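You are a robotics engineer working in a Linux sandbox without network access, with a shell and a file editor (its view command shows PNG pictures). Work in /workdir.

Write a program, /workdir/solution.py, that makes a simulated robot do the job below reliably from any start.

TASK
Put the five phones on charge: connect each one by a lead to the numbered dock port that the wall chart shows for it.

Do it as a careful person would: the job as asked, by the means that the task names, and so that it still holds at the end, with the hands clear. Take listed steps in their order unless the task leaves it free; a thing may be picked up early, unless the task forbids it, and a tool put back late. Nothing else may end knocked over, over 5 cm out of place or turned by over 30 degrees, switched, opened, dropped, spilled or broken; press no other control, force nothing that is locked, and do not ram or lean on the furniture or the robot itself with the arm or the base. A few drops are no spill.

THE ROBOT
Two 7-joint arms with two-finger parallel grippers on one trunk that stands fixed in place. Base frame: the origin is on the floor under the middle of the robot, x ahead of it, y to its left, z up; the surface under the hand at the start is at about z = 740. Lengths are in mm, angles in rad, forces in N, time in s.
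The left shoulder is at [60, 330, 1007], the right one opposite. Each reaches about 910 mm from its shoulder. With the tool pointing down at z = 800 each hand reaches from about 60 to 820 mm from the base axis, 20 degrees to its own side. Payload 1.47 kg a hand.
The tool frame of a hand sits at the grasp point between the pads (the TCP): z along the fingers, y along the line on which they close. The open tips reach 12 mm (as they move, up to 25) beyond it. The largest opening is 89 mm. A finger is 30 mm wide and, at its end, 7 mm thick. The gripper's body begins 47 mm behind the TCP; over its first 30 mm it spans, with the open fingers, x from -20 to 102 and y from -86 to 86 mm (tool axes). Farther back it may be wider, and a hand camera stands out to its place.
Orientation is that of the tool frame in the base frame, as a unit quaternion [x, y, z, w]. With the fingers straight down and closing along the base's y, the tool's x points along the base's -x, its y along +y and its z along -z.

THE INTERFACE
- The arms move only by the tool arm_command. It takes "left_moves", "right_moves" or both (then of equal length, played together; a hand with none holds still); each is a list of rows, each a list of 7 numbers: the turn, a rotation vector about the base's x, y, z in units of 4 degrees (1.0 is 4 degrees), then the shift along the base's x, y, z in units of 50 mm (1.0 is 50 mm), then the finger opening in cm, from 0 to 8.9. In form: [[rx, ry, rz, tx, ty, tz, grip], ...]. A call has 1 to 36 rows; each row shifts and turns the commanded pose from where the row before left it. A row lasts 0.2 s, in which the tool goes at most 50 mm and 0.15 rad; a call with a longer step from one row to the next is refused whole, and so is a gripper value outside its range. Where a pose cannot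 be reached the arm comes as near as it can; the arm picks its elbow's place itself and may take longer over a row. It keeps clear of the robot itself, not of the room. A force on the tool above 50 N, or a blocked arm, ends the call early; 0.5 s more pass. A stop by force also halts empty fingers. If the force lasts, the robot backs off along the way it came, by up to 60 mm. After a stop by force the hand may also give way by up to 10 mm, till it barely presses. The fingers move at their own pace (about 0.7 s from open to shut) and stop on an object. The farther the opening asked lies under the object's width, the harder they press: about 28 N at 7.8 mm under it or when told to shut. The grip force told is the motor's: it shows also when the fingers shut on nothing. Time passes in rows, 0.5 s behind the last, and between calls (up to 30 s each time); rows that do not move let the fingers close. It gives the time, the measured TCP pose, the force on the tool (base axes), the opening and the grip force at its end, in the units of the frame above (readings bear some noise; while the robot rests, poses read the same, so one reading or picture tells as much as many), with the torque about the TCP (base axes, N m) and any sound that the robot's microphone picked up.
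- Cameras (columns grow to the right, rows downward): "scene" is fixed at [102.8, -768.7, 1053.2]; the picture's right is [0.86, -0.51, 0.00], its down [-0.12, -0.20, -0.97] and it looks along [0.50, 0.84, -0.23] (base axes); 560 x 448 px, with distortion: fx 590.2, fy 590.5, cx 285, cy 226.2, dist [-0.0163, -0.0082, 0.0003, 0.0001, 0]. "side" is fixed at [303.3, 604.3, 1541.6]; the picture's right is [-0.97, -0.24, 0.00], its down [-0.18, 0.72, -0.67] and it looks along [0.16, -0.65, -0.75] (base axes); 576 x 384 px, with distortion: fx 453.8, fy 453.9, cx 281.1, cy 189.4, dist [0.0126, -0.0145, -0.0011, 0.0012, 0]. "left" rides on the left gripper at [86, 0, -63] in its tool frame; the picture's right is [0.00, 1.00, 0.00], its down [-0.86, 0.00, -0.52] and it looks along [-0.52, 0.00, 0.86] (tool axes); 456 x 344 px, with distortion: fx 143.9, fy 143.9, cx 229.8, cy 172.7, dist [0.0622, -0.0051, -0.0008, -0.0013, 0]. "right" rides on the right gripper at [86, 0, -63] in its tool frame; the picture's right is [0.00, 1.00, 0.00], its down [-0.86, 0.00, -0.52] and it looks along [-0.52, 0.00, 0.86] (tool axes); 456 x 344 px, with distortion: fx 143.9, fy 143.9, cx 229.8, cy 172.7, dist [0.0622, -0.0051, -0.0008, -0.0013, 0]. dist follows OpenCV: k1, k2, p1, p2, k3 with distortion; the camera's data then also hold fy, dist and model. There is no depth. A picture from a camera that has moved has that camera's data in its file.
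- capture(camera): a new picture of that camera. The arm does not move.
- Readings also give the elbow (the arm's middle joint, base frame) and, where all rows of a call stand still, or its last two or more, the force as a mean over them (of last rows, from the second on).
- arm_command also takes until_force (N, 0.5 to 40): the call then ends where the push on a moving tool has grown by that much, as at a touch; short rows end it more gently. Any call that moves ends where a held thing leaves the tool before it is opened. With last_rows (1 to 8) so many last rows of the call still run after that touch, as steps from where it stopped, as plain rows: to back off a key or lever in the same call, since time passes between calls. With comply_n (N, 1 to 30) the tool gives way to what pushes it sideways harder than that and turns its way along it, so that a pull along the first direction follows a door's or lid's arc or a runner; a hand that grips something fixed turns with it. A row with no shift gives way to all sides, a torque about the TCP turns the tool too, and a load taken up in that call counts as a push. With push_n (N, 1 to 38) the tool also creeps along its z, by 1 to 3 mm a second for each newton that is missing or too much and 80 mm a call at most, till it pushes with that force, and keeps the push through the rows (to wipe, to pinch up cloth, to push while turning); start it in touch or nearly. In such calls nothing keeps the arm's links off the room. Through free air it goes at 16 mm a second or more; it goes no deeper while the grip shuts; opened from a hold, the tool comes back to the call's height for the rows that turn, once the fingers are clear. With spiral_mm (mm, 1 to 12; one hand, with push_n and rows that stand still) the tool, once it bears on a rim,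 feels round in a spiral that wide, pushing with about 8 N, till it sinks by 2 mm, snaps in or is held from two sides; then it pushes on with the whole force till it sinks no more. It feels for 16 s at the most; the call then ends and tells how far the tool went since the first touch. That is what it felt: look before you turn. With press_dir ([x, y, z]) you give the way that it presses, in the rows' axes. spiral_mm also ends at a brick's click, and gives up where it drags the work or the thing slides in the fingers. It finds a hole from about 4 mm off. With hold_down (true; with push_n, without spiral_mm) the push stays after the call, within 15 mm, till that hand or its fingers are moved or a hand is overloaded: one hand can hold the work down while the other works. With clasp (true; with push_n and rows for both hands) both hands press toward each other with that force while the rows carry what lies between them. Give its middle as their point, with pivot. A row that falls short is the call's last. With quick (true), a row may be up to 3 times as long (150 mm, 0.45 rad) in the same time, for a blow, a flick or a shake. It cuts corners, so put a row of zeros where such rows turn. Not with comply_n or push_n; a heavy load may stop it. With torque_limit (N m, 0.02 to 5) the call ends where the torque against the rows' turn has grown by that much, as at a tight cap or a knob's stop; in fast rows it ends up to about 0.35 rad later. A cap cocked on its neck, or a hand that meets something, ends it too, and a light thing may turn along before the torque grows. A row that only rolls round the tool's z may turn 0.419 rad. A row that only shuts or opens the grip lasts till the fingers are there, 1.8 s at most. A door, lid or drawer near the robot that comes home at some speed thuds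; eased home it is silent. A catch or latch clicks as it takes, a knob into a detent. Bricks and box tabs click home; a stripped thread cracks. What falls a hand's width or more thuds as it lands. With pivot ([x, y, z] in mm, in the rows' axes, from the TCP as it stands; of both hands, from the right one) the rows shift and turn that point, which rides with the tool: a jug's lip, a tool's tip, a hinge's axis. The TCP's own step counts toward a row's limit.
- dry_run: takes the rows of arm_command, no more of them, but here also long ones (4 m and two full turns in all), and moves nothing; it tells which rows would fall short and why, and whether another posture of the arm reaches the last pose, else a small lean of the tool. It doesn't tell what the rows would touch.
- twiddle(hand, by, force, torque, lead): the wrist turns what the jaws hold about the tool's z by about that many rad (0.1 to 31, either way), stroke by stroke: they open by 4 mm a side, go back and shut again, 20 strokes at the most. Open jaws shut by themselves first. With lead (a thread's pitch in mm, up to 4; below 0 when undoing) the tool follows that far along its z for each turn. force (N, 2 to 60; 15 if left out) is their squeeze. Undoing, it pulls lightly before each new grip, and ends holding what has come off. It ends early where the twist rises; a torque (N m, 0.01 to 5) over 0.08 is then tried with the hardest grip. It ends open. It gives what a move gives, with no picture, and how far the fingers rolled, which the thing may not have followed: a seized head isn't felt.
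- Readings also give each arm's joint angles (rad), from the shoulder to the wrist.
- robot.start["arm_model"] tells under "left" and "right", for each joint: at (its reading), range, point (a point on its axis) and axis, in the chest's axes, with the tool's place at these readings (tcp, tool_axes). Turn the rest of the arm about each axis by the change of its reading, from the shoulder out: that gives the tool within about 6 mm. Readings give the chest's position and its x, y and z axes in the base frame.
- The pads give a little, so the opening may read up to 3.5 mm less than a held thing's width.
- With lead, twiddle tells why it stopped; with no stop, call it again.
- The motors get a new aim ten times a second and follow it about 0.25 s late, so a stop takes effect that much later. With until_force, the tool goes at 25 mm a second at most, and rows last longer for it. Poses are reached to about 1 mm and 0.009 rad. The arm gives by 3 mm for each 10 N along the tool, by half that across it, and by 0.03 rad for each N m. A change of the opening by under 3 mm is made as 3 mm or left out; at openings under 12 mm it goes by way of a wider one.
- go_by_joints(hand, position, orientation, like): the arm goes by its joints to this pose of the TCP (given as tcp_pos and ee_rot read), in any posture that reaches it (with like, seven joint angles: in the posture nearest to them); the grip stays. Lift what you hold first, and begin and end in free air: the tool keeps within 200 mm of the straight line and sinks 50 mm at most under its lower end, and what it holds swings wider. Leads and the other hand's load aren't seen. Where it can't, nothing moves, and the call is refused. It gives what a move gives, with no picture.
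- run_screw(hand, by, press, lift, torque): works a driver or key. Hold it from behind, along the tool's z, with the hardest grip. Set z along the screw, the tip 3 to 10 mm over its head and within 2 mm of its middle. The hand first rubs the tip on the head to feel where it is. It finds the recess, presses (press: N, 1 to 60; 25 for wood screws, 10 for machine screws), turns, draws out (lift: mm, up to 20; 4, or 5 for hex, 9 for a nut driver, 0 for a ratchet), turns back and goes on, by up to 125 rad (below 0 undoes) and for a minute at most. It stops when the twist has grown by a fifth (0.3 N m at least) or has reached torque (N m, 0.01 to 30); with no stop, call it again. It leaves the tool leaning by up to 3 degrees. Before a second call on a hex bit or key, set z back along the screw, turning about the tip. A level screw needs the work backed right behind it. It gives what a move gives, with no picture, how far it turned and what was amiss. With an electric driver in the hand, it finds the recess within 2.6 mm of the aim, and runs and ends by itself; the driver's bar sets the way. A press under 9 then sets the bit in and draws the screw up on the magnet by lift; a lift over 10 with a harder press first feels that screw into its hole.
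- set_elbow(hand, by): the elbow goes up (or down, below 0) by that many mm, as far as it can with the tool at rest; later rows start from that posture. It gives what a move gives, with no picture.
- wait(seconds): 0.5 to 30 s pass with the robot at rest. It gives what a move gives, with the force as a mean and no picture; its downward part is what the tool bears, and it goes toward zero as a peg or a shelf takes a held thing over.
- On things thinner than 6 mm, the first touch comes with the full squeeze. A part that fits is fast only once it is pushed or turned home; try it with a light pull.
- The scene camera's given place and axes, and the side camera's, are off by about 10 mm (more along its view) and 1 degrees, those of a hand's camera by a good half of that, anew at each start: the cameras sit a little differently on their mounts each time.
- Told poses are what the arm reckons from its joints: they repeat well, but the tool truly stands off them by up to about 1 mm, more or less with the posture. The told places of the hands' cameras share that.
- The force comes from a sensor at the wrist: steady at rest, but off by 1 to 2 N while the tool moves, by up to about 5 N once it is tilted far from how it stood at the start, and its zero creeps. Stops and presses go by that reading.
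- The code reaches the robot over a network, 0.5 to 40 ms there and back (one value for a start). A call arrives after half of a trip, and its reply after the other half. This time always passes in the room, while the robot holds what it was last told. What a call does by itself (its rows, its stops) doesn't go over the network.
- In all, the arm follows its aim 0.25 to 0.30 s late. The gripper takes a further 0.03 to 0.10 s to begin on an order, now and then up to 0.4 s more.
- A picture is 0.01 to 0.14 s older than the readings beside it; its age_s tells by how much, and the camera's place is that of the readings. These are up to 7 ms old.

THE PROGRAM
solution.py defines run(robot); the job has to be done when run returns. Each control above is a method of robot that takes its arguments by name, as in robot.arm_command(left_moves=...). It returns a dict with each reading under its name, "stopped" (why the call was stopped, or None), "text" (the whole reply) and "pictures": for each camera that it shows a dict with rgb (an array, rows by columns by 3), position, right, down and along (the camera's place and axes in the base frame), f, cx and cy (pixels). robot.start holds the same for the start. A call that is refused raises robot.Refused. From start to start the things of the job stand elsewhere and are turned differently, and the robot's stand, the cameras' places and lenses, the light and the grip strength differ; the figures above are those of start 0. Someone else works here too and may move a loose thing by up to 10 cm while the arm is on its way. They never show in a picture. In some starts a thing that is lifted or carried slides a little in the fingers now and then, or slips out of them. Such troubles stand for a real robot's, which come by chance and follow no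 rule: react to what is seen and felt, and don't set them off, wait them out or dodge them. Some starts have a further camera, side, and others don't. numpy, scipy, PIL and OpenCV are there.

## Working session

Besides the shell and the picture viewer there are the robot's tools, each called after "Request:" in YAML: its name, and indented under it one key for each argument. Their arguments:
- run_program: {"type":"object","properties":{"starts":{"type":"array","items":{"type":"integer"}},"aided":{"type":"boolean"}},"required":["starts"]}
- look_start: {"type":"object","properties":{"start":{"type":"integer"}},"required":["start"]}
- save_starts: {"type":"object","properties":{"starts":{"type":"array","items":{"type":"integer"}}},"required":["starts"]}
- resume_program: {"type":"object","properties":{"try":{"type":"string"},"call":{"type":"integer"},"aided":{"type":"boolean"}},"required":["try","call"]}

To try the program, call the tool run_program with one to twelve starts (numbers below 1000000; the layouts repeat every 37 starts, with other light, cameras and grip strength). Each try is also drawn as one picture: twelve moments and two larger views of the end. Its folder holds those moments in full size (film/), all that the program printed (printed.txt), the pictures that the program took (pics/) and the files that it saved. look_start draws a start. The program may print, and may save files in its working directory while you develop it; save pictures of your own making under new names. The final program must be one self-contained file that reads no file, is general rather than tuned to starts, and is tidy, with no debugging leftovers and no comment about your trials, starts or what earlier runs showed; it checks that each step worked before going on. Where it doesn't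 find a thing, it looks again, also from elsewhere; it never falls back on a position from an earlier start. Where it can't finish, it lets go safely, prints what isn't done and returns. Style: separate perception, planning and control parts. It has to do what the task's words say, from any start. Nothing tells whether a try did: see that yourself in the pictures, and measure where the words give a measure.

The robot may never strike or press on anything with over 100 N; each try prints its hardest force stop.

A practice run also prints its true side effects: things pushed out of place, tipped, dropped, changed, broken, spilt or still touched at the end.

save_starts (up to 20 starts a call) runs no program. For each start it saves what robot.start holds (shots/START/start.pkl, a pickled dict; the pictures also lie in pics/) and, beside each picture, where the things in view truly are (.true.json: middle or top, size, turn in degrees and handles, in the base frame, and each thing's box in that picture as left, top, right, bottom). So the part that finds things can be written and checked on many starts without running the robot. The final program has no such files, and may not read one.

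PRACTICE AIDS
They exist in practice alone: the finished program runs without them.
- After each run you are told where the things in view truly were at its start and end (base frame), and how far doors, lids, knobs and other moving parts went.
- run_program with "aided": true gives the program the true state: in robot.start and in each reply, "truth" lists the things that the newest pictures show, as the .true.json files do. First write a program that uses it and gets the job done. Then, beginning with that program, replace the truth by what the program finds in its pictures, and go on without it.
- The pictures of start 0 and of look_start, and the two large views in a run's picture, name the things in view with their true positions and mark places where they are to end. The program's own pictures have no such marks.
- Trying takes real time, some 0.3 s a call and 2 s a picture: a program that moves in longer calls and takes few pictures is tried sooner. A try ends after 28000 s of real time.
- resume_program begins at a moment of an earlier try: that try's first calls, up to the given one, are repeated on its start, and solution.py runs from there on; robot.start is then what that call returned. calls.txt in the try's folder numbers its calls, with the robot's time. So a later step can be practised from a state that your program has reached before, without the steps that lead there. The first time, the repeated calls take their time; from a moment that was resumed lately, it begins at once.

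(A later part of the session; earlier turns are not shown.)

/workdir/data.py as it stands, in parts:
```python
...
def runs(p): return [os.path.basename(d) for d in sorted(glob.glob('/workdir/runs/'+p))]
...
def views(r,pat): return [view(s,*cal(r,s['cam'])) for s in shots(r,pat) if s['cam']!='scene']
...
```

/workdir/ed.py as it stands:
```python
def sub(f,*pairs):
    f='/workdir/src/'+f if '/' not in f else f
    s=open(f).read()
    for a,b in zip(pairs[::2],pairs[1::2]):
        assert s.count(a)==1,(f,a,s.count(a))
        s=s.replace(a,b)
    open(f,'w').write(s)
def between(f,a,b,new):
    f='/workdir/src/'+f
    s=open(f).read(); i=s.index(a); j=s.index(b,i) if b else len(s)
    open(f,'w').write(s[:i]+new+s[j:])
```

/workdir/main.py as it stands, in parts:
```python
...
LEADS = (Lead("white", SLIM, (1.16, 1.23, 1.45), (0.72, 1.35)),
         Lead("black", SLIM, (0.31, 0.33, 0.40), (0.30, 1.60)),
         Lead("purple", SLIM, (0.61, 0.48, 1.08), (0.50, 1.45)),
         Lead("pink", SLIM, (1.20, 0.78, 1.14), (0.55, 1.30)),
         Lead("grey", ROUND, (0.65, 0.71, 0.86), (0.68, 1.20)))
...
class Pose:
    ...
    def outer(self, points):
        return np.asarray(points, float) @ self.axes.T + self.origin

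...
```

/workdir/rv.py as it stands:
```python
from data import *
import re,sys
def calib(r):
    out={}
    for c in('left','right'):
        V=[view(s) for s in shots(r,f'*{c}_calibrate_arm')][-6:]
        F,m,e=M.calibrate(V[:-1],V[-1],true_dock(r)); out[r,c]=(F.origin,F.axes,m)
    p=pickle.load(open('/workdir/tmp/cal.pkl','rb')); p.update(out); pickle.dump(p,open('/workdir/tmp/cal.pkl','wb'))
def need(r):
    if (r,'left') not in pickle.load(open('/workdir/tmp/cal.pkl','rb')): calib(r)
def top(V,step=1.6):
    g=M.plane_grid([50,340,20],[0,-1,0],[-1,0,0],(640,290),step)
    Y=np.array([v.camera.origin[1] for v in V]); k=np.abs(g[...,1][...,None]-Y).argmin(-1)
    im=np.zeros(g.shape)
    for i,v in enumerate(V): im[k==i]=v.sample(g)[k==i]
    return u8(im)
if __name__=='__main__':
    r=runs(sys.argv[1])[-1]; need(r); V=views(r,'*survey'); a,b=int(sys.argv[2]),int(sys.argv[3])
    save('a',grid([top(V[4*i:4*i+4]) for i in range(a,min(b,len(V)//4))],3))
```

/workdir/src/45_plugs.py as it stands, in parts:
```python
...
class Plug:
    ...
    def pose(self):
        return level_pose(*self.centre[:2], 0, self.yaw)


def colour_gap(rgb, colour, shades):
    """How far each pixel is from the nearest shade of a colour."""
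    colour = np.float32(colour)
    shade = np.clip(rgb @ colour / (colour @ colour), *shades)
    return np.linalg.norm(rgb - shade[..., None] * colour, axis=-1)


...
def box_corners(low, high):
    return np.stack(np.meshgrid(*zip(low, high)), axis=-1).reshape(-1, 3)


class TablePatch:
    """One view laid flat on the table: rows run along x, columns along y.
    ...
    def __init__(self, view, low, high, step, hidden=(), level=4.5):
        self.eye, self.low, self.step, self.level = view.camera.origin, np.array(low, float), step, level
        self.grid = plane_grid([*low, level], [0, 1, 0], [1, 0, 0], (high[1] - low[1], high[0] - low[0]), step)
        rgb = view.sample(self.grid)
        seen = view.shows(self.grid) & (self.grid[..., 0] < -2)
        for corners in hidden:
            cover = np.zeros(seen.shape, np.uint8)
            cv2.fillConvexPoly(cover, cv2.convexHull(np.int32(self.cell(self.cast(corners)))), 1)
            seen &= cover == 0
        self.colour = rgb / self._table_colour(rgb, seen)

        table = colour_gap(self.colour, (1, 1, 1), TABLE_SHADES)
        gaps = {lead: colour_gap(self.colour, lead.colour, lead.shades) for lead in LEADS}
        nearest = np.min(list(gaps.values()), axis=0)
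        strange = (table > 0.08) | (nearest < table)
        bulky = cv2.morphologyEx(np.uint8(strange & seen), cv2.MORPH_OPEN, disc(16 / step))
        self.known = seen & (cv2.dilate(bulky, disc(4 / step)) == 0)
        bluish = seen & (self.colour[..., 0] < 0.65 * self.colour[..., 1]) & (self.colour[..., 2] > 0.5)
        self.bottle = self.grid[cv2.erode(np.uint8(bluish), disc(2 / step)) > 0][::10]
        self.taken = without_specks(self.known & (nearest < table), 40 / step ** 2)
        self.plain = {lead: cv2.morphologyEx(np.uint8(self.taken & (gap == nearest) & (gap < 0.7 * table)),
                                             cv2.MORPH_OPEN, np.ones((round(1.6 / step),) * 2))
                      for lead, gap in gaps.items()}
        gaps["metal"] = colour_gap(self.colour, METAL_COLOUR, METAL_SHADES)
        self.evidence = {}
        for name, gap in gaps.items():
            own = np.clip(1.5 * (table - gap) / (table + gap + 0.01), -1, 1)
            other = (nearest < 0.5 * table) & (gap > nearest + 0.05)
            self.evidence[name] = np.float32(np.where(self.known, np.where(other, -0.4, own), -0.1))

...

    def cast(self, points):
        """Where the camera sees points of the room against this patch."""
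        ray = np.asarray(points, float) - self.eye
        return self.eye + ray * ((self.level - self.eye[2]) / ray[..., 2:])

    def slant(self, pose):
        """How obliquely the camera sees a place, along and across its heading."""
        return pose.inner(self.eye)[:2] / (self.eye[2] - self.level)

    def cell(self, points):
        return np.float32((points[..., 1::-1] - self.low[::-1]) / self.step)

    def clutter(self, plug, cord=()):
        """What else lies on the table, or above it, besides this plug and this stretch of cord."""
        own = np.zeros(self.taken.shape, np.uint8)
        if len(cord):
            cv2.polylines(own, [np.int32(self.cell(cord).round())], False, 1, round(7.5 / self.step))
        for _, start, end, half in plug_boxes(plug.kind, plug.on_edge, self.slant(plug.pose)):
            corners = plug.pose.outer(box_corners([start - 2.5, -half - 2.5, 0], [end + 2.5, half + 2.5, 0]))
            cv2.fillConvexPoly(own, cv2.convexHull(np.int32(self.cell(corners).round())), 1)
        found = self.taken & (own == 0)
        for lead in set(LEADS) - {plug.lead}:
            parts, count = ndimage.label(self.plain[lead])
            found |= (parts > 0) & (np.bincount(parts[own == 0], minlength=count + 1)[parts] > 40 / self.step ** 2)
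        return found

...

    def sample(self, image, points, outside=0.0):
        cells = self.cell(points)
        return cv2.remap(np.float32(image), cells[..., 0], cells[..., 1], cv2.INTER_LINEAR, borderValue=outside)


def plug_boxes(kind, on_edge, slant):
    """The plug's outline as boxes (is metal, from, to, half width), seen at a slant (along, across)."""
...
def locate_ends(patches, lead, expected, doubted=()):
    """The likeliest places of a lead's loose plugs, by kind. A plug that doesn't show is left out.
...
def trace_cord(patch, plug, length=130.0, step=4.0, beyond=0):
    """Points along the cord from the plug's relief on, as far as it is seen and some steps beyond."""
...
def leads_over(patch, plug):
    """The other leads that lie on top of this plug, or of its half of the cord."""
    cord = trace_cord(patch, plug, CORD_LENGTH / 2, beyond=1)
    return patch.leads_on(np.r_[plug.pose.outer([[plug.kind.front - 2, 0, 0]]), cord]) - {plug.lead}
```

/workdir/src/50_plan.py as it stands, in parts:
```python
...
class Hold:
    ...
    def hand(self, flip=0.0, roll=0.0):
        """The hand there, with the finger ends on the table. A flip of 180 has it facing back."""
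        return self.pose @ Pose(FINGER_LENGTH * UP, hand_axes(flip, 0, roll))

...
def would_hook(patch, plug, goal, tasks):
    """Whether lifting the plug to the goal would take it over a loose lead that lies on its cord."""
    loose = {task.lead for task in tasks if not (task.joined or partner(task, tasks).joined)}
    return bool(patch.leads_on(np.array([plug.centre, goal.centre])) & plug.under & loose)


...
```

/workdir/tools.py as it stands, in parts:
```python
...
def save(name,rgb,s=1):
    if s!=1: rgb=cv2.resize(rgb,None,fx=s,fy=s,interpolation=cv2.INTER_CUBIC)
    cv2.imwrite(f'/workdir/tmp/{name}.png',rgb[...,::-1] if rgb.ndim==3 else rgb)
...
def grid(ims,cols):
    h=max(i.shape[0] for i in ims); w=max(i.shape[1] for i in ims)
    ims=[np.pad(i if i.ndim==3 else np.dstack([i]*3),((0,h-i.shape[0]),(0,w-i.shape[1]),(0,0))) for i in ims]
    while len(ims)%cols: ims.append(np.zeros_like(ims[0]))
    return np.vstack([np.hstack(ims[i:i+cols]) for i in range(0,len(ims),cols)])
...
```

```bash
cd /workdir && cat > e1.py <<'EOF'
from ed import *
sub('45_plugs.py',
'''        self.plain = {lead: cv2.morphologyEx(np.uint8(self.taken & (gap == nearest) & (gap < 0.7 * table)),
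                                             cv2.MORPH_OPEN, np.ones((round(1.6 / step),) * 2))
                      for lead, gap in gaps.items()}
''',
'''        self.plain = self._plain_leads(table)
''',
'''    def cast(self, points):
''',
'''    def _plain_leads(self, table):
        """For each lead, the numbered stretches that show its colour, though blurred into the table's."""
        gaps = np.array([np.min([colour_gap(self.colour, 1 + share * (np.array(lead.colour) - 1), lead.shades)
                                 for share in (1.0, 0.8, 0.6)], axis=0) for lead in LEADS])
        likeliest = np.where(self.taken & (gaps.min(axis=0) < 0.6 * table), gaps.argmin(axis=0), -1)
        core = np.ones((round(1.6 / self.step),) * 2)
        return {lead: ndimage.label(cv2.morphologyEx(np.uint8(likeliest == index), cv2.MORPH_OPEN, core))[0]
                for index, lead in enumerate(LEADS)}

    def cast(self, points):
''')
between('45_plugs.py','    def clutter(self','    def sample(self, image',
'''    def outline(self, plug, cord=()):
        """What this plug and this stretch of its cord take up, with a margin."""
        own = np.zeros(self.taken.shape, np.uint8)
        if len(cord):
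            cv2.polylines(own, [np.int32(self.cell(cord).round())], False, 1, round(7.5 / self.step))
        for _, start, end, half in plug_boxes(plug.kind, plug.on_edge, self.slant(plug.pose)):
            corners = plug.pose.outer(box_corners([start - 2.5, -half - 2.5, 0], [end + 2.5, half + 2.5, 0]))
            cv2.fillConvexPoly(own, cv2.convexHull(np.int32(self.cell(corners).round())), 1)
        return own > 0

    def strangers(self, plug, own):
        """For each other lead, its stretches that reach well beyond the plug's outline `own`."""
        return {lead: (parts > 0) & (np.bincount(parts[~own], minlength=parts.max() + 1)[parts] > 40 / self.step ** 2)
                for lead, parts in self.plain.items() if lead is not plug.lead}

    def clutter(self, plug, cord=()):
        """What else lies on the table, or above it, besides this plug and this stretch of cord."""
        own = self.outline(plug, cord)
        return np.any([self.taken & ~own, *self.strangers(plug, own).values()], axis=0)

    def leads_on(self, line, plug, cord):
        """The leads, other than the plug's, that are seen on a line through these points."""
        steps = np.r_[0, np.cumsum(np.linalg.norm(np.diff(line, axis=0), axis=1))]
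        points = np.transpose([np.interp(np.arange(0, steps[-1] + 0.5, 0.5), steps, column) for column in line.T])
        return frozenset(lead for lead, seen in self.strangers(plug, self.outline(plug, cord)).items()
                         if self.sample(seen, points[None]).sum() > 3)

''')
sub('45_plugs.py','''    return patch.leads_on(np.r_[plug.pose.outer([[plug.kind.front - 2, 0, 0]]), cord]) - {plug.lead}''',
'''    return patch.leads_on(np.r_[plug.pose.outer([[plug.kind.front - 2, 0, 0]]), cord], plug, cord)''')
sub('50_plan.py','patch.leads_on(np.array([plug.centre, goal.centre]))','patch.leads_on(np.array([plug.centre, goal.centre]), plug, trace_cord(patch, plug))')
EOF
python e1.py && python mk.py dbg wrap && cat > t_under.py <<'EOF'
from rv import *
ims=[]
COL=dict(white=(255,255,255),black=(0,0,0),purple=(130,0,255),pink=(255,80,160),grey=(0,200,0))
for r in [x for a in sys.argv[1:] for x in runs(a)]:
    need(r); V=views(r,'*survey')[:4]
    P=[M.TablePatch(v,(-280,v.hand.origin[1]-150),(0,v.hand.origin[1]+150),.8) for v in V]
    out=[]
    for l in M.LEADS:
        for p in M.locate_ends(P,l,{M.WIDE:None,l.phone_plug:None}).values():
            if p.under: out.append(l.name[:2]+p.kind.name[0].upper()+''.join('<'+u.name[:2] for u in p.under))
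    print(r,*out)
    im=np.ascontiguousarray(top(V,1.0)[60:]); cv2.putText(im,r[4:]+' '+' '.join(out),(4,16),0,.5,(255,0,0),2); ims.append(im)
save('a',grid(ims,2))
EOF
time python t_under.py '016*' '015*' '014*' '013*' '011*'; cat data.py
```

```text
016_start10 blW<wh blS<wh
016_start21 whS<bl puS<pi piW<pu
016_start24 whW<gr piS<pu
016_start26 blW<pu blS<pu
015_start10 blW<wh blS<wh
015_start2 whS<bl puS<pi
015_start21 whS<bl puS<pi piW<pu
015_start22 blW<pu blS<pu
015_start24 whW<gr piS<pu
015_start26 blW<pu blS<pu
014_start1
014_start2 whS<bl puS<pi
014_start21 whS<bl puS<pi piW<pu
014_start32 puW<pi puS<pi
013_start0 blW<wh
013_start11
013_start18
013_start3 whS<bl
011_start58 whS<bl puS<pi
011_start61
011_start63 blW<pu blS<pu
011_start68
011_start69 puW<pi puS<pi
011_start71
from lay import *; import main as M, os
from main import Pose, Rotation, hand_axes, View, level_pose
np.set_printoptions(suppress=True,linewidth=220,precision=2)
I=Pose(np.zeros(3),np.eye(3))
def view(s,frame=I,mount=np.zeros(6)):
    c=s['cam']; st=s['state']; v=View(s['pic'],Pose(st[c+'_tcp_pos'],Rotation.from_quat(st[c+'_ee_rot']).as_matrix()),st[c+'_width'],frame,mount); v.shot=s; return v
def runs(p): return [os.path.basename(d) for d in sorted(glob.glob('/workdir/runs/'+p))]
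def true_dock(run): 
    o=offset(truth(int(run.split('start')[1])%37)); return level_pose(498+o[0],-11+o[1],740,0)
def cal(r,c):
    o,a,m=pickle.load(open('/workdir/tmp/cal.pkl','rb'))[r,c]; return Pose(o,a),m
def views(r,pat): return [view(s,*cal(r,s['cam'])) for s in shots(r,pat) if s['cam']!='scene']
u8=lambda im:np.clip(im,0,255).astype(np.uint8)
def plugs_true(r,s):
    D=true_dock(r); o={}
    for t in s['truth'] or []:
        if t['name'].endswith('plug'):
            k,c,_=t['name'].split(); o[c,k]=(D.inner(t['centre']),M.wrap(t['yaw']+90),t['tilt'],t['foot_top_z'])
    return o
real	1m13.985s
user	1m0.181s
sys	0m1.552s
```

```bash
cd /workdir && python t_under.py '016*' '015_start2' '013_start0' '013_start3' '014_start1'
```

```text
016_start10 blW<wh blS<wh
016_start21 whS<bl puS<pi piW<pu
016_start24 whW<gr piS<pu
016_start26 blW<pu blS<pu
015_start2 whS<bl puS<pi
013_start0 blW<wh
013_start3 whS<bl
014_start1
```

View /workdir/tmp/a.png

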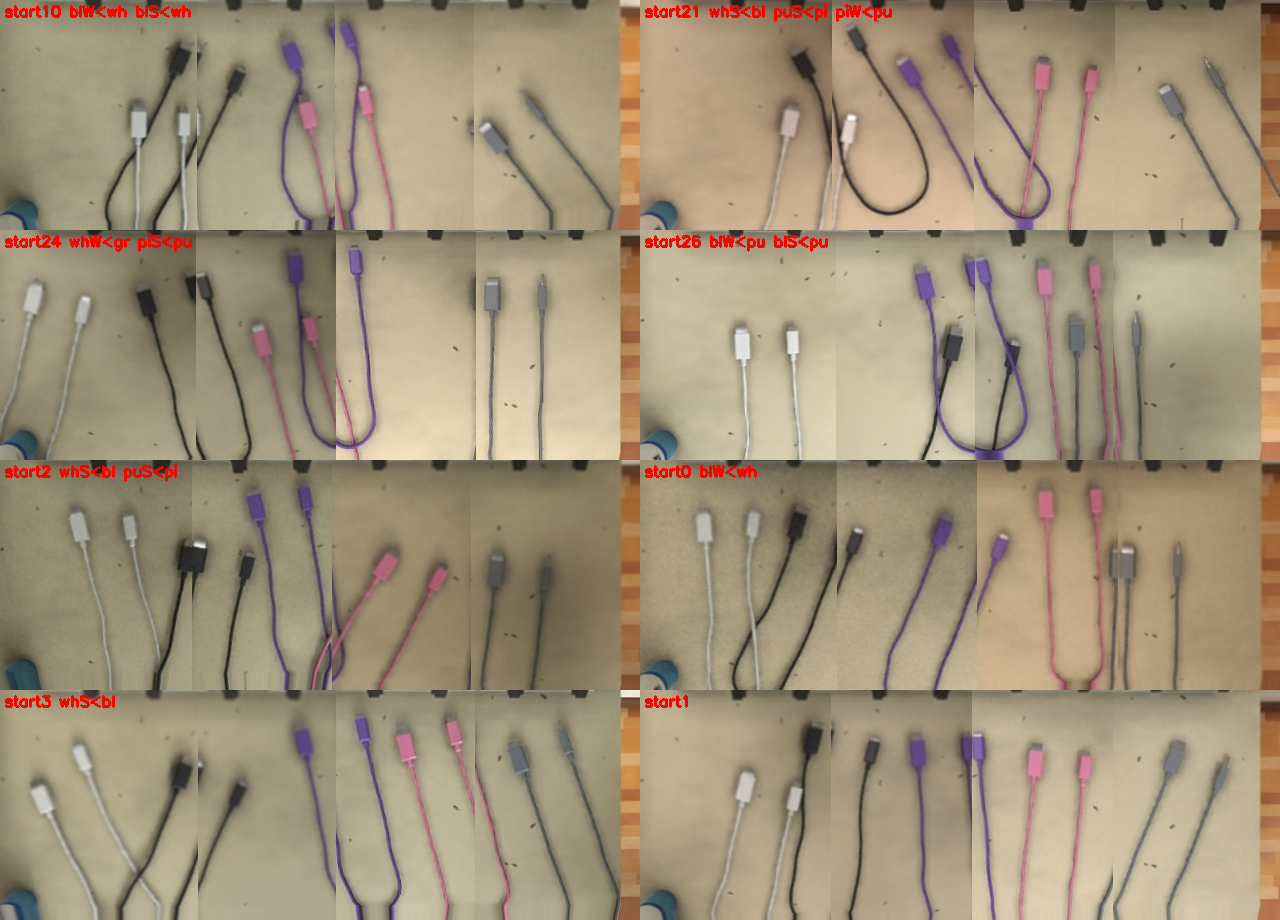

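Request:
run_program:
  starts: [21,10,34,31]
  aided: true

```text
start 21: the program ran to its end; ended at 1493 s after 952 calls; force stops 0; side effects: none; picture: runs/017_start21/film.png
truly, at the start (base frame, mm): white charging lead middle [347.0, 225.0, 742.0]; wide white plug middle [465.0, 228.0, 744.0], turned -102.0 degrees; slim white plug middle [454.0, 175.0, 744.0], turned -102.0 degrees; black charging lead middle [438.0, 142.0, 743.0]; wide black plug middle [527.0, 213.0, 744.0], turned -61.0 degrees; slim black plug middle [553.0, 166.0, 744.0], turned -61.0 degrees; purple charging lead middle [433.0, 28.0, 743.0]; wide purple plug middle [518.0, 109.0, 744.0], turned -58.0 degrees; slim purple plug middle [545.0, 64.0, 744.0], turned -63.0 degrees; pink charging lead middle [397.0, -32.0, 743.0]; wide pink plug middle [513.0, -21.0, 745.0], turned -94.0 degrees; slim pink plug middle [507.0, -74.0, 744.0], turned -99.0 degrees; grey charging lead middle [398.0, -231.0, 742.0]; wide grey plug middle [485.0, -152.0, 744.0], turned -61.0 degrees; round grey plug middle [515.0, -197.0, 744.0], turned -61.0 degrees; yellow cased phone middle [660.0, -117.0, 789.0], turned -90.0 degrees
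truly, at the end (base frame, mm): white charging lead middle [412.0, 312.0, 743.0]; wide white plug middle [525.0, 351.0, 744.0], turned -85.0 degrees; slim white plug middle [526.0, 300.0, 753.0], turned -78.0 degrees; black charging lead middle [450.0, 220.0, 750.0]; wide black plug middle [516.0, 299.0, 744.0], turned -80.0 degrees; slim black plug middle [588.0, 195.0, 788.0], turned -90.0 degrees; purple charging lead middle [509.0, 114.0, 765.0]; wide purple plug middle [584.0, 246.0, 760.0], turned -89.0 degrees; slim purple plug middle [588.0, 91.0, 789.0], turned -90.0 degrees; pink charging lead middle [510.0, -50.0, 764.0]; wide pink plug middle [584.0, -168.0, 760.0], turned -92.0 degrees; slim pink plug middle [587.0, -14.0, 788.0], turned -86.0 degrees; grey charging lead middle [480.0, -45.0, 752.0]; wide grey plug middle [584.0, 39.0, 760.0], turned -89.0 degrees; round grey plug middle [591.0, -117.0, 789.0], turned -90.0 degrees; swab tube middle [362.0, 533.0, 780.0], turned -90.0 degrees

start 10: the program ran to its end; ended at 1624 s after 931 calls; force stops 0; side effects: none; picture: runs/017_start10/film.png
truly, at the start (base frame, mm): white charging lead middle [348.0, 118.0, 743.0]; wide white plug middle [463.0, 141.0, 745.0], turned -91.0 degrees; slim white plug middle [461.0, 92.0, 744.0], turned -91.0 degrees; black charging lead middle [416.0, 121.0, 743.0]; wide black plug middle [530.0, 96.0, 744.0], turned -113.0 degrees; slim black plug middle [508.0, 46.0, 744.0], turned -115.0 degrees; purple charging lead middle [436.0, -43.0, 743.0]; wide purple plug middle [536.0, -15.0, 744.0], turned -68.0 degrees; slim purple plug middle [556.0, -65.0, 744.0], turned -68.0 degrees; pink charging lead middle [367.0, -84.0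, 742.0]; wide pink plug middle [473.0, -31.0, 744.0], turned -77.0 degrees; slim pink plug middle [485.0, -84.0, 744.0], turned -77.0 degrees; grey charging lead middle [371.0, -303.0, 742.0]; wide grey plug middle [445.0, -212.0, 744.0], turned -53.0 degrees; round grey plug middle [482.0, -253.0, 744.0], turned -53.0 degrees; screen spray middle [362.0, 267.0, 793.0], turned -90.0 degrees
truly, at the end (base frame, mm): white charging lead middle [484.0, 83.0, 748.0]; wide white plug middle [485.0, 165.0, 744.0], turned -178.0 degrees; slim white plug middle [521.0, 199.0, 747.0], turned 102.0 degrees; black charging lead middle [519.0, -29.0, 763.0]; wide black plug middle [584.0, -164.0, 760.0], turned -94.0 degrees; slim black plug middle [588.0, 95.0, 789.0], turned -88.0 degrees; purple charging lead middle [506.0, 23.0, 753.0]; wide purple plug middle [577.0, 145.0, 754.0], turned -84.0 degrees; slim purple plug middle [588.0, -9.0, 789.0], turned -89.0 degrees; pink charging lead middle [518.0, -143.0, 758.0]; wide pink plug middle [584.0, -268.0, 760.0], turned -92.0 degrees; slim pink plug middle [588.0, -113.0, 788.0], turned -90.0 degrees; grey charging lead middle [481.0, -143.0, 752.0]; wide grey plug middle [584.0, -61.0, 760.0], turned -89.0 degrees; round grey plug middle [591.0, -217.0, 789.0], turned -90.0 degrees; swab tube middle [362.0, 433.0, 780.0], turned -90.0 degrees

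start 34: the program ran to its end; ended at 2691 s after 1699 calls; force stops 0; side effects: none; picture: runs/017_start34/film.png
truly, at the start (base frame, mm): white charging lead middle [323.0, 271.0, 742.0]; wide white plug middle [445.0, 278.0, 744.0], turned -113.0 degrees; slim white plug middle [424.0, 228.0, 744.0], turned -113.0 degrees; black charging lead middle [300.0, 160.0, 742.0]; wide black plug middle [417.0, 145.0, 744.0], turned -110.0 degrees; slim black plug middle [398.0, 95.0, 744.0], turned -110.0 degrees; purple charging lead middle [333.0, 14.0, 742.0]; wide purple plug middle [446.0, 46.0, 744.0], turned -87.0 degrees; slim purple plug middle [448.0, -8.0, 744.0], turned -87.0 degrees; pink charging lead middle [259.0, -25.0, 743.0]; wide pink plug middle [371.0, 10.0, 744.0], turned -86.0 degrees; slim pink plug middle [375.0, -44.0, 744.0], turned -86.0 degrees; grey charging lead middle [338.0, -274.0, 742.0]; wide grey plug middle [423.0, -192.0, 744.0], turned -59.0 degrees; round grey plug middle [454.0, -236.0, 744.0], turned -59.0 degrees; yellow cased phone middle [560.0, -167.0, 789.0], turned -90.0 degrees
truly, at the end (base frame, mm): white charging lead middle [397.0, 152.0, 765.0]; wide white plug middle [484.0, 93.0, 760.0], turned -90.0 degrees; slim white plug middle [487.0, 248.0, 788.0], turned -87.0 degrees; black charging lead middle [405.0, 19.0, 768.0]; wide black plug middle [483.0, -113.0, 760.0], turned -95.0 degrees; slim black plug middle [487.0, 144.0, 788.0], turned -87.0 degrees; purple charging lead middle [354.0, -46.0, 749.0]; wide purple plug middle [412.0, 48.0, 744.0], turned -79.0 degrees; slim purple plug middle [416.0, 22.0, 746.0], turned -81.0 degrees; pink charging lead middle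 [392.0, -136.0, 755.0]; wide pink plug middle [484.0, -218.0, 760.0], turned -94.0 degrees; slim pink plug middle [487.0, -64.0, 788.0], turned -87.0 degrees; grey charging lead middle [379.0, -92.0, 754.0]; wide grey plug middle [484.0, -11.0, 760.0], turned -89.0 degrees; round grey plug middle [491.0, -167.0, 789.0], turned -90.0 degrees; swab tube middle [262.0, 483.0, 780.0], turned -90.0 degrees

start 31: the program ran to its end; ended at 727 s after 410 calls; force stops 0; side effects: none; picture: runs/017_start31/film.png
truly, at the start (base frame, mm): white charging lead middle [251.0, 120.0, 742.0]; wide white plug middle [344.0, 190.0, 744.0], turned -66.0 degrees; slim white plug middle [366.0, 141.0, 744.0], turned -66.0 degrees; black charging lead middle [322.0, 44.0, 742.0]; wide black plug middle [425.0, 117.0, 744.0], turned -60.0 degrees; slim black plug middle [426.0, 62.0, 744.0], turned -58.0 degrees; purple charging lead middle [337.0, -30.0, 742.0]; wide purple plug middle [448.0, 1.0, 744.0], turned -85.0 degrees; slim purple plug middle [454.0, -52.0, 744.0], turned -87.0 degrees; pink charging lead middle [255.0, -57.0, 743.0]; wide pink plug middle [376.0, -40.0, 744.0], turned -93.0 degrees; slim pink plug middle [360.0, -101.0, 744.0], turned -96.0 degrees; grey charging lead middle [303.0, -227.0, 742.0]; wide grey plug middle [420.0, -210.0, 744.0], turned -95.0 degrees; round grey plug middle [419.0, -264.0, 744.0], turned -95.0 degrees; yellow cased phone middle [560.0, -217.0, 789.0], turned -90.0 degrees
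truly, at the end (base frame, mm): white charging lead middle [393.0, 122.0, 761.0]; wide white plug middle [484.0, 43.0, 760.0], turned -90.0 degrees; slim white plug middle [488.0, 199.0, 789.0], turned -90.0 degrees; black charging lead middle [409.0, -32.0, 764.0]; wide black plug middle [484.0, -164.0, 760.0], turned -92.0 degrees; slim black plug middle [488.0, 95.0, 789.0], turned -89.0 degrees; purple charging lead middle [415.0, 10.0, 759.0]; wide purple plug middle [483.0, 147.0, 760.0], turned -89.0 degrees; slim purple plug middle [488.0, -9.0, 789.0], turned -90.0 degrees; pink charging lead middle [412.0, -150.0, 759.0]; wide pink plug middle [484.0, -268.0, 760.0], turned -91.0 degrees; slim pink plug middle [488.0, -113.0, 789.0], turned -90.0 degrees; grey charging lead middle [382.0, -150.0, 752.0]; wide grey plug middle [484.0, -61.0, 760.0], turned -90.0 degrees; round grey plug middle [492.0, -217.0, 789.0], turned -90.0 degrees; swab tube middle [262.0, 433.0, 780.0], turned -90.0 degrees
```

```bash
cd /workdir; python sm.py '017_start21' | cut -c1-260; python sm.py '017_start10' | cut -c1-260
```

```text
== 017_start21

whW [-72 312] I [-133.5 189.6] -12 0.88 err [1.7 -0.4] 0  RELAY to [-72 312] rest -0.1 w 15.9 c 0 run 0.0
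blW [-125 208] I [-71.5 174.2] 29 0.79 err [1.1 -1.3] 0  RELAY to [-125 208] rest -0.0 w 15.9 c 0 run 0.0
whS [-72 260] I [-143.6 134.2] -33 0.84 err [0.6 -0] 0  RELAY to [-72 260] rest -0.1 w 12.4 c 0 run 0.0
blS [-72 156] I [-45.5 129.2] 2 0.7 err [1.3 -0.8] 0  RELAY to [-72 156] rest -0.0 w 12.4 c 0 run 0.0
puW [-72 104] I [-80.7 70] 32 0.78 err [0.9 -1] 0  RELAY to [-72 104] rest 0.2 w 15.9 c 0 run 0.0
puS [-72 52] I [-51.3 25.4] 36 0.74 err [0 -1.2] 0  RELAY to [-72 52] rest 0.3 w 12.4 c 0 run 0.0
piW [-72 0] I [-90.6 -54.7] -18 0.83 err [0.8 -0.4] 0  RELAY to [-72 0] rest 0.5 w 15.9 c 0 run 0.0
piS [-72 -52] I [-91.2 -113] -9 0.82 err [0 -0.4] 0  RELAY to [-72 -52] rest 0.4 w 12.4 c 0 run 0.0
grW [-72 -104] I [-113 -190.9] 29 0.75 err [-0.6 -0.1] 0  RELAY to [-72 -104] rest 0.7 w 15.9 c 0 run 0.0
grR [-72 -156] I [-81.1 -236.7] -3 0.54 err [0.4 -0.7] 0  RELAY to [-72 -156] rest 0.5 w 8.9 c 0 run 0.0
blW [-125 208] INSPECT False [-5 -192.7] -88 0.26 err [-450.4 -50.9] 98 
blW [-125 208] INSPECT False [-4.8 -192] -88 0.28 err [-449.6 -51.1] 98 
blW [-125 208] INSPECT False [-74.7 257.2] 14 0.35 err [2.6 -2.4] -4 
whS [-72 260] INSPECT False [-262.4 353.8] 60 0.81 err [14.3 -213.3] -53 [749.0, 757.0]
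grR  I [-71.3 -156.9] 2 0.53 err [-0.1 -0.5] 0  GRIP rest 0.8 w 8.9 c 0 run 0.0 SEATED (0, 0) [14 0.1 -0.3]
piS  I [-72.4 -51.5] 1 0.82 err [0.5 -0.9] 0  GRIP rest 0.6 w 12.4 c 0 run 0.0 SEATED (0, 0) [5 -0.2 -0.2]
piW  I [-59.2 3.9] -5 0.84 err [1.6 -0.2] 0 [740.0, 750.0] GRIP rest 0.6 w 15.9 c 0 run 0.0 SEATED (0, 0) [6 0.3 0.3]
grW  I [-60.8 -96.8] 10 0.79 err [0.5 -0.8] 1  GRIP rest 0.6 w 15.9 c 0 run 0.0 SEATED (0, 0) [8.3 -0.4 -0.1]
puS  I [-44.7 69.7] 54 0.7 err [-0 -0.4] 0  GRIP rest 0.2 w 12.4 c 0 run 0.0 SEATED (0, 0) [6.3 0.2 0.2]
blS  I [-71.8 156.8] 0 0.72 err [1.7 -1.2] 0  GRIP rest 0.1 w 12.7 c 0 run 0.0 SEATED (0, 0) [7.2 0 0.1]
puW  I [-80.8 89.8] 46 0.79 err [0.2 -0.5] 0  GRIP rest -0.0 w 15.9 c 0 run 0.0 SEATED (0, 0) [7.6 0.5 -0.2]
blW  INSPECT False [-74.3 257.1] 12 0.22 err [2.4 -2.1] -2 
blW  INSPECT False [-17.1 -190.3] -94 0.41 err [-441 -85.4] 104 
blW  INSPECT False [-15.2 -190.6] -96 0.36 err [-437.8 -102.7] 106 
whS  I [-70.9 260.6] 7 0.99 err [-0.7 -0.9] 0 [749.0, 757.0] RELAY to [-82 220] rest -0.0 w 15.9 c 1 run 36.0
whS  I [-95.2 218.6] -1 0.97 err [0.4 0.1] 0 [749.0, 757.0] RELAY to [-72 260] rest -0.2 w 15.9 c 0 run 12.0
whS  I [-71.4 260.3] 9 0.98 err [0.8 -0.9] 0 [749.0, 758.0] RELAY to [-82 224] rest 0.1 w 15.9 c 0 run 12.0
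blW  INSPECT False [-10.8 -173.2] 76 0.22 err [364.6 174.3] -76 
blW  INSPECT False [-95.1 224] 4 0.26 err [3.3 -1.6] -4 
blW  INSPECT False [-95.1 224.5] 4 0.26 err [3.3 -2] -4 
whS  I [-81.4 222.9] -1 0.97 err [-0.3 -0.3] 0 [749.0, 757.0] RELAY to [-72 260] rest -0.3 w 15.9 c 0 run 12.0
whS  I [-72.2 261.3] 11 0.97 err [-0.5 -0.6] 0 [749.0, 758.0] RELAY to [-82 224] rest -0.2 w 15.9 c 0 run 12.0
whS  I [-82.6 223.9] -1 0.97 err [-0.1 -1.3] 0 [749.0, 757.0] RELAY to [-72 260] rest -0.1 w 15.9 c 2 run 12.0
blW  INSPECT False [-10.4 -172.3] 78 0.22 err [407.5 160.3] -70 
blW  INSPECT False [-15.4 -190.5] -96 0.34 err [-440.6 -113.8] 104  MISSING blW ?[-82.5 259.6   4.2]
whS  INSPECT False [-263.3 354.5] 60 0.82 err [14.6 -213] -50 [749.0, 758.0]
blW  INSPECT False [-10.9 -173.1] 78 0.23 err [408.3 160.1] -70  MISSING blW ?[-82.5 259.6   4.2]
whS  I [-71.3 260.9] 11 0.98 err [-0.3 -0.3] -1 [749.0, 758.0] RELAY to [-82 224] rest 0.2 w 15.9 c 1 run 12.0
whS  I [-81.8 222.3] -1 0.97 err [0.1 -0.7] 0 [749.0, 757.0] RELAY to [-72 260] rest -0.1 w 15.9 c 1 run 12.0 MISSING blW ?[-82.5 259.6   4.2]
whS  I [-71.4 260.7] 11 0.97 err [-0.1 -0.1] 0 [749.0, 758.0] RELAY to [-72 224] rest 0.1 w 15.9 c 0 run 24.0
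blW  INSPECT False [-87.3 224.6] 4 0.23 err [4.5 -1.3] -4  MISSING blW ?[-82.7 223.6   4.2]
whS  I [-71.6 222.2] -2 0.97 err [-0.1 -0.6] 0 [749.0, 757.0] RELAY to [-72 260] rest -0.0 w 15.9 c 0 run -42.0
Not done: .
Not done: .
Not done: .
REAL 1402 cpu 99
== 017_start10

whW [-72 312] I [-135.6 201.5] -1 0.93 err [1.2 0.8] 0 [740.0, 751.0] RELAY to [-72 312] rest 1.2 w 16.0 c 0 run 42.0
whS [-72 260] I [-124.7 156] -27 0.9 err [1 0.7] 0  RELAY to [-145 204] CORD [-213.7 199.3] rest 1.2 w 3.1 c 0 run 0.0
piS [-72 -52] I [-111.3 -22.4] 14 0.87 err [-1.9] -1  RELAY to [-72 -52] rest 1.3 w 12.2 c 1 run -36.0
grW [-72 -104] I [-153.2 -151.7] 37 0.81 err [0.4 1] 0  RELAY to [-72 -104] rest 1.2 w 16.0 c 0 run 0.0
grR [-72 -156] I [-113.2 -194.2] 10 0.55 err [0.6 0.3] 0  RELAY to [-72 -156] rest 1.1 w 8.8 c 0 run 0.0
piW [-72 0] I [-124 29.7] 13 0.87 err [-0.8 0.6] 0  RELAY to [-132 -24] rest 0.8 w 16.0 c 5 run -18.0
whS [-72 260] I [-153.6 175.3] -8 0.91 err [0 1] 1 [739.0, 753.0] RELAY to [-72 260] rest 1.1 w 12.2 c 1 run 36.0
blW [-125 208] I [-75.9 153.6] -53 0.81 err [1.5 -0.7] -1  RELAY to [-125 208] rest 0.9 w 16.0 c 0 run 0.0
blS [-72 156] I [-125.4 129.1] -54 0.81 err [0.7 -0.7] -1  RELAY to [-72 152] rest 1.2 w 12.2 c 0 run 0.0
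blW [-125 208] I [-76.6 180.8] -24 0.83 err [1.4 -0.2] 0  RELAY to [-115 212] rest 1.1 w 16.0 c 0 run -18.0
puW [-72 104] I [-57.2 46.4] 19 0.74 err [0.2 -0.5] 1  RELAY to [-72 104] rest 1.1 w 16.0 c 0 run 0.0
puS [-72 52] I [-33.2 -2.6] 25 0.79 err [0.4 0.4] 0  RELAY to [-72 48] rest 1.0 w 12.2 c 0 run 0.0
piW [-72 0] I [-136.7 1.3] -7 0.82 err [-0.3 -0.1] 0 [740.0, 751.0] RELAY to [-72 0] rest 0.9 w 16.0 c 0 run 12.0
grR  I [-71.7 -155.7] 0 0.58 err [0.2 -0.3] 1  GRIP rest 1.0 w 8.8 c 0 run 0.0 SEATED (0, 0) [14 -0.3 -0.2]
piS  I [-83.8 -51.8] 8 0.81 err [-0.4 -0.1] 1  GRIP rest 1.1 w 12.2 c 0 run 0.0 SEATED (0, 0) [7.4 -0.6 0.2]
piW  I [-62.3 3.6] -7 0.86 err [-0.7 0.3] 0  GRIP rest 1.2 w 16.0 c 0 run 0.0 SEATED (0, 0) [7.9 0.1 -0.1]
grW  I [-59.1 -95.7] 10 0.83 err [-0.1 0.7] 1  GRIP rest 1.3 w 16.0 c 0 run 0.0 SEATED (0, 0) [9.1 -0.1 0.4]
puS  I [-39.9 66] 75 0.77 err [-0.1 -0.1] 0  GRIP rest 1.1 w 12.2 c 0 run 0.0 SEATED (0, 0) [6.4 0 0.1]
blS  I [-88.6 162.8] -35 0.87 err [0.5 -0.5] 0  GRIP rest 1.2 w 12.2 c 2 run 0.0 SEATED (0, 0) [6.7 0.5 0.1]
puW  I [-92.3 80.9] 72 0.8 err [0.4 -0.5] 1  GRIP rest 1.0 w 16.0 c 0 run 0.0 SEATED (0, 0) [8.5 -0.3 -0.3]
blW  INSPECT False [-99 197] -14 0.78 err [70.7 -4.2] 1 
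blW  I [-32.3 176] -12 0.85 err [0.8] -1  RELAY to [-155 216] CORD [-98.5 193.8] SLIDE rest 0.9 w 2.7 c 1 run 0.0
blW  I [-145.4 217.5] -8 0.8 err [1.2 -0.1] -1  GRIP rest 1.1 w 16.0 c 0 run 0.0 SEATED (0, 0) [6.7 0.1 0.1]
whS  I [-141.1 183.9] 108 0.9 err [0.1 -0.7] 0 [739.0, 752.0] RELAY to [-72 260] rest 1.1 w 11.6 c 0 run 54.0
whS  I [-102.3 230.3] 65 0.85 err [1.1 -0.6] -1 [738.0, 753.0] GRIP rest 1.2 w 11.2 c 0 run 0.0 PUSH rim (-2.8, 0) [-4.2 -3.8 -1.7]
whS  I [-51.4 219.2] 31 0.74 err [-0 -0.3] -1 [739.0, 754.0]
whS  I [-51.5 219.1] 31 0.75 err [0.1 -0.2] -1 [739.0, 754.0]
whS  I [-51.6 219.2] 31 0.75 err [0.1 -0.4] -1 [739.0, 754.0] RELAY to [-72 259.2] CORD [-82.8 146] rest 1.3 w 3.1 c 60 run 0.0
whS  I [-124.4 233.4] 112 0.9 err [0.3 -1.3] 176 [738.0, 755.0] RELAY to [-72 260] rest 1.1 w 11.2 c 0 run 0.0
whS  !!#625 stopped in row 5 (left hand): the held thing left the tool; the comman I [-41.2 210.7] 15 EDGE 0.52 err [0.1 -3] -179 [738.0, 755.0] RELAY to [-72 250.7] CORD [-116.9 153.4] rest 0.9 w 2.7 c 81 run 0.0
whS  I [-90 214.9] 28 0.89 err [0.7 -0.2] -180 [739.0, 752.0] GRIP rest 1.4 w 12.9 c 3 run 0.0 PUSH jammed (-1.4, 0.7) [-3.4 -2.5 -4.2] !!#706 heard: pop, thud PRESS 6.733200737199141 16.3
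whS  I [-47.7 219.5] -5 0.82 err [0.4 0.5] -180 [738.0, 753.0] RELAY to [-72 259.5] CORD [-81.9 218.1] rest 1.0 w 2.4 c 0 run 0.0
whS  I [-92.6 260] 33 0.83 err [0.4 -0.2] -179 [739.0, 753.0] GRIP rest 1.3 w 11.2 c 0 run 0.0 PUSH jammed (1.4, 0.7) [-3 -0.6 -2.9] !!#820 heard: thud
whS  I [-71.3 234] -7 EDGE 0.89 err [0.9 1.2] -179 [739.0, 754.0] RELAY to [-72 260] rest 0.9 w 8.2 c 0 run 0.0
whS  I [-69.8 241.3] 2 EDGE 0.88 err [0.6 0.6] -172 [740.0, 753.0] RELAY to [-72 260] rest 1.1 w 8.2 c 0 run 0.0
whS  I [-77 255.8] 9 EDGE 0.82 err [0 1.2] -178 [739.0, 754.0] RELAY to [-72 260] rest 1.3 w 8.2 c 0 run 0.0
whS  I [-72.4 239.6] -10 EDGE 0.89 err [0.1 0.5] -180 [740.0, 753.0] RELAY to [-72 260] rest 1.0 w 8.2 c 0 run 0.0
whS  I [-76.6 255.6] 7 EDGE 0.8 err [0.6 1.3] -178 [739.0, 754.0] RELAY to [-72 260] rest 1.0 w 8.2 c 0 run 0.0
whS  I [-71.7 241.1] -9 EDGE 0.88 err [0.3 0.9] -180 [740.0, 753.0] RELAY to [-72 260] rest 1.0 w 8.2 c 0 run 0.0
whS  I [-76.6 259.2] 10 EDGE 0.82 err [0.6 0.8] -177 [739.0, 754.0] RELAY to [-72 260] rest 1.2 w 8.2 c 0 run 0.0
whS  I [-71.7 240.3] -12 EDGE 0.91 err [0.5 -0.2] -180 [740.0, 753.0] RELAY to [-72 260] rest 1.0 w 8.2 c 0 run 0.0
Not done: .
Not done: .
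REAL 2241 cpu 66
```

```bash
cd /workdir && python sm.py '017_start34' | cut -c1-230; python sm.py '017_start31' | cut -c1-230
```

```text
== 017_start34

whW [-72 312] I [-53.6 289.2] -22 0.94 err [1 0.4] -1  RELAY to [-72 312] rest 1.0 w 16.0 c 0 run 0.0
whS [-72 260] I [-74.7 239.3] -23 0.9 err [1.3 0.4] 0  RELAY to [-72 260] rest 1.1 w 12.5 c 0 run 0.0
blW [-125 208] I [-81.9 157.1] -20 0.78 err [1.8 -0.3] 0  RELAY to [-125 208] rest 1.3 w 16.0 c 0 run 0.0
blS [-72 156] I [-100.5 106.1] -20 0.76 err [1.2 0.4] 0  RELAY to [-72 156] rest 1.4 w 12.5 c 0 run 0.0
puW [-72 104] I [-52.7 56.5] 2 0.79 err [1.6 0.6] 1  RELAY to [-72 104] rest 1.5 w 16.0 c 0 run 0.0
puS [-72 52] I [-49 2.9] 2 0.72 err [-0.1 0.3] 1  RELAY to [-72 52] rest 1.4 w 12.5 c 0 run 0.0
piW [-72 0] I [-127.2 21.4] 4 0.88 err [1.1 -0.4] 0  RELAY to [-115 4] rest 1.3 w 16.0 c 40 run 48.0
piS [-72 -52] I [-122.6 -32.9] 4 0.82 err [0.5 -0] 0  RELAY to [-72 -52] rest 1.1 w 12.5 c 0 run 0.0
grW [-72 -104] I [-75.9 -182] 30 0.75 err [2.2] 1  RELAY to [-72 -104] rest 1.1 w 16.0 c 0 run 0.0
grR [-72 -156] I [-42.9 -226.4] 5 0.52 err [1.1 1.5] 0  RELAY to [-72 -156] rest 1.0 w 8.8 c 0 run 0.0
grR  I [-71.3 -156.4] 9 0.53 err [2.4 0.2] 1  GRIP rest 0.9 w 8.8 c 0 run 0.0 SEATED (0, 0) [13.3 0.1 -0.1]
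piS  I [-73.9 -53.1] 0 0.79 err [1.9 0.3] 0  GRIP rest 0.7 w 12.5 c 0 run 0.0 SEATED (0, 0) [6.1 0.5 -0.3]
grW  I [-65.1 -102.3] 6 0.74 err [1.2 1.4] 0  GRIP rest 1.1 w 16.0 c 0 run 0.0 SEATED (0, 0) [7.9 0.4 0.7]
piW  I [-112.4 5.5] -5 0.84 err [1.2 0.8] -1  GRIP rest 1.1 w 16.0 c 6 run 0.0 SEATED (0, 0) [7 -0.3 -0.6]
puS  I [-60.5 43.4] 68 0.74 err [0.8] -2 [739.0, 753.0] GRIP rest 1.4 w 12.8 c 0 run 0.0 PUSH jammed (0, 0) [7.3 1 2.1]
puW [-72 104] I [-85.8 68.8] 58 0.78 err [1.4 0.2] 0  RELAY to [-72 104] rest 1.0 w 16.0 c 0 run 0.0
puS  I [-41.6 46.9] 55 0.77 err [0.5 -0.2] 1 [738.0, 756.0] RELAY to [-112 68] rest 1.0 w 12.8 c 0 run -12.0
puW [-72 104] I [-54.6 66.6] 30 0.8 err [0.6 0.3] 0  RELAY to [-72 104] rest 1.4 w 16.0 c 0 run 0.0
puS  I [-118.1 79.7] 69 0.76 err [0.7 -0.7] 0 [739.0, 752.0] GRIP rest 1.1 w 12.8 c 0 run 18.0 PUSH jammed (0, 1.4) [-2.3 -0.2 0.6]
puW [-72 104] I [-75.2 73.1] 29 0.79 err [1.4 0.4] 0  RELAY to [-72 104] rest 1.3 w 16.0 c 0 run 0.0
puS  I [-46.1 57.1] 40 0.78 err [-0 0.1] 0 [739.0, 752.0] GRIP rest 1.2 w 12.5 c 0 run -18.0 PUSH rim (-2.8, 0) [-2.5 -3.1 -3]
blS  I [-72.4 156.6] 2 0.73 err [1.1 -0.5] 0  GRIP rest 1.3 w 12.5 c 0 run 0.0 SEATED (0, 0) [6.3 0 0.1]
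whS  I [-72.5 259.7] -1 0.91 err [1.1 0.5] 0  RELAY to [-72 276] rest 1.3 w 12.5 c 0 run 18.0
whS  I [-72.5 276.1] 0 0.91 err [2] 0  GRIP rest 1.3 w 12.5 c 0 run 0.0 SEATED (0, 0) [5 0.1 0.1]
whW  I [-71.4 312.8] -8 0.93 err [0.9 0.5] 0  GRIP rest 1.2 w 16.0 c 0 run 0.0 SEATED (0, 0) [6.9 -0.2 0.3]
blW  I [-110.4 230.4] 42 0.72 err [1.9 0.6] 0  GRIP rest 1.3 w 16.0 c 0 run 0.0 SEATED (0, 1.4) [5.5 0.6]
puS  I [-54.5 40.9] 25 0.77 err [0.4 0.1] 0 [739.0, 752.0] GRIP rest 1.5 w 12.5 c 0 run 0.0 PUSH rim (-2.8, 0) [-2.7 -3.7 -0.9]
puS  I [-53.1 34.8] 18 0.79 err [0.1 0.4] 1 [739.0, 752.0] GRIP rest 1.4 w 12.5 c 0 run 0.0 PUSH rim (-2.8, 0) [-3 -3.9 -1.8]
puS  I [-58.2 35.8] 22 0.79 err [0.6 1.3] 1 [739.0, 752.0] GRIP rest 1.4 w 12.5 c 0 run 0.0 PUSH rim (-2.8, 0) [-3.3 -3.6 -0.9]
puS  I [-51.7 31.2] 15 0.78 err [0.5 -0.2] 0 [739.0, 752.0] GRIP rest 1.3 w 12.5 c 0 run 0.0 PUSH rim (-2.8, 0) [-3.6 -3.3 -0.8]
puS  I [-59.5 36.8] 22 0.78 err [0.4 0.2] 0 [739.0, 753.0] GRIP rest 1.2 w 11.2 c 0 run 36.0 PUSH rim (-2.8, 0) [-2.9 -3.8 -0]
puS  I [-58.4 36.2] 21 0.77 err [0.2 -0.1] 0 [739.0, 752.0] GRIP rest 2.0 w 11.5 c 2 run -18.0 PUSH rim (-2.8, 0) [-3.7 -3.4 -1]
puS  I [-64.7 36.8] 24 0.79 err [-0.3 0.6] 0 [739.0, 753.0] GRIP rest 1.3 w 11.5 c 0 run 42.0 PUSH rim (-2.8, 0) [-3.4 -4.1 -0.9]
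puS  I [-59.3 31.1] 15 0.78 err [0.4 1] 0 [739.0, 753.0] GRIP rest 1.3 w 11.5 c 0 run 0.0 PUSH rim (-2.8, 0) [-3.9 -3.4 -0.7]
puS  I [-60.5 33.4] 17 0.76 err [0.6 0.7] 0 [739.0, 753.0] GRIP rest 2.3 w 12.0 c 0 run 0.0
puS  I [-143.5 95.8] 59 0.76 err [0.4 -0] 3 [738.0, 757.0] GRIP rest 1.2 w 12.5 c 0 run 0.0 PUSH rim (-2.8, 0) [-3 -3.5 -0.6]
puS  I [-62.1 22.3] -3 0.77 err [0.9 -0] 0 [739.0, 753.0] GRIP rest 1.5 w 11.5 c 0 run 0.0 PUSH rim (-2.8, 0) [-3 -3.8 -0.1]
puS  I [-61.9 23.5] -2 0.77 err [0.7 0.7] 0 [739.0, 753.0] GRIP rest 1.4 w 11.5 c 0 run 0.0 PUSH rim (-2.8, 0) [-3.2 -3 0.1]
Not done: .
Not done: .
REAL 3773 cpu 59
== 017_start31

whW [-72 312] I [-153.5 251.3] 24 0.94 err [2.2 -0.2] 0  RELAY to [-72 312] rest 0.4 w 16.0 c 0 run 0.0
whS [-72 260] I [-128.3 200.6] 1 0.91 err [1.9 1.3] 0  RELAY to [-72 260] rest 0.7 w 12.4 c 0 run 0.0
blW [-125 208] I [-72.1 177.1] 30 0.8 err [2.2 0.7] 0  RELAY to [-125 208] rest 0.8 w 16.0 c 0 run 0.0
blS [-72 156] I [-72.2 124.1] 18 0.72 err [2 1.1] -1  RELAY to [-72 156] rest 0.7 w 12.8 c 0 run 0.0
puW [-72 104] I [-49.9 61.5] 5 0.71 err [2.1 1.1] 0  RELAY to [-72 104] rest 0.7 w 16.0 c 0 run 0.0
puS [-72 52] I [-44.1 8.3] 3 0.76 err [2.2 1.3] 0  RELAY to [-72 52] rest 0.8 w 12.4 c 0 run 0.0
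piW [-72 0] I [-122.9 20.8] -4 0.86 err [2.8 1.3] 0  RELAY to [-72 0] rest 0.6 w 16.0 c 0 run 36.0
piS [-72 -52] I [-136.7 -41.6] -1 0.79 err [1.5 1.5] 0  RELAY to [-72 -52] rest 0.8 w 12.4 c 0 run 0.0
grW [-72 -104] I [-78.5 -149.3] -5 0.79 err [2.1 1.3] 0  RELAY to [-72 -104] rest 0.9 w 16.0 c 0 run 0.0
grR [-72 -156] I [-79.8 -203.3] -5 0.61 err [2.3 1.3] 0  RELAY to [-72 -156] rest 0.7 w 8.8 c 0 run 0.0
grR  I [-71.3 -156.1] 1 0.62 err [2 0.8] -1  GRIP rest 1.2 w 9.2 c 0 run 0.0 SEATED (0, 0) [13.9 0.1 -0]
piS  I [-72 -51.6] -3 0.82 err [1.8 1.4] 0  GRIP rest 1.1 w 12.4 c 0 run 0.0 SEATED (0, 0) [6.8 -0.1 0.2]
piW  I [-69.5 1.2] -13 0.83 err [2.3 1.1] 0  GRIP rest 1.0 w 16.0 c 0 run 0.0 SEATED (0, 0) [7.5 0.3 0.3]
grW  I [-62.1 -98.4] 4 0.84 err [1.9 1] 0  GRIP rest 0.9 w 16.0 c 3 run 0.0 SEATED (0, 0) [8 0 0.5]
puS  I [-46.6 50.4] 56 0.76 err [2.8 -0.2] 0  GRIP rest 0.8 w 12.4 c 0 run 0.0 SEATED (0, 0) [6.6 -0.3 0.1]
blS  I [-73.1 155.2] 13 0.78 err [1.8 1.2] 0  GRIP rest 0.7 w 12.4 c 0 run 0.0 SEATED (0, 0) [7.2 -0.5 -0.4]
puW  I [-82.3 74.1] 47 0.81 err [2.3] -1  GRIP rest 0.8 w 16.0 c 0 run 0.0 SEATED (0, 0) [7.3 -0.4 0.3]
blW  I [-106.9 229.9] 39 0.72 err [3.2 -0] 0  GRIP rest 0.3 w 16.0 c 0 run 0.0 SEATED (0, 0) [5.2 0.3 -0.2]
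whS  I [-70.8 259.4] 0 0.91 err [2.4 1.4] 0  GRIP rest 0.4 w 12.4 c 0 run 0.0 SEATED (0, 0) [7.7 -0.1 0.1]
whW  I [-63.6 315.8] 6 0.92 err [2.5 0.7] 0  GRIP rest 0.4 w 16.0 c 0 run 0.0 SEATED (0, 0) [8 0.5 0.1]
REAL 837 cpu 28
```

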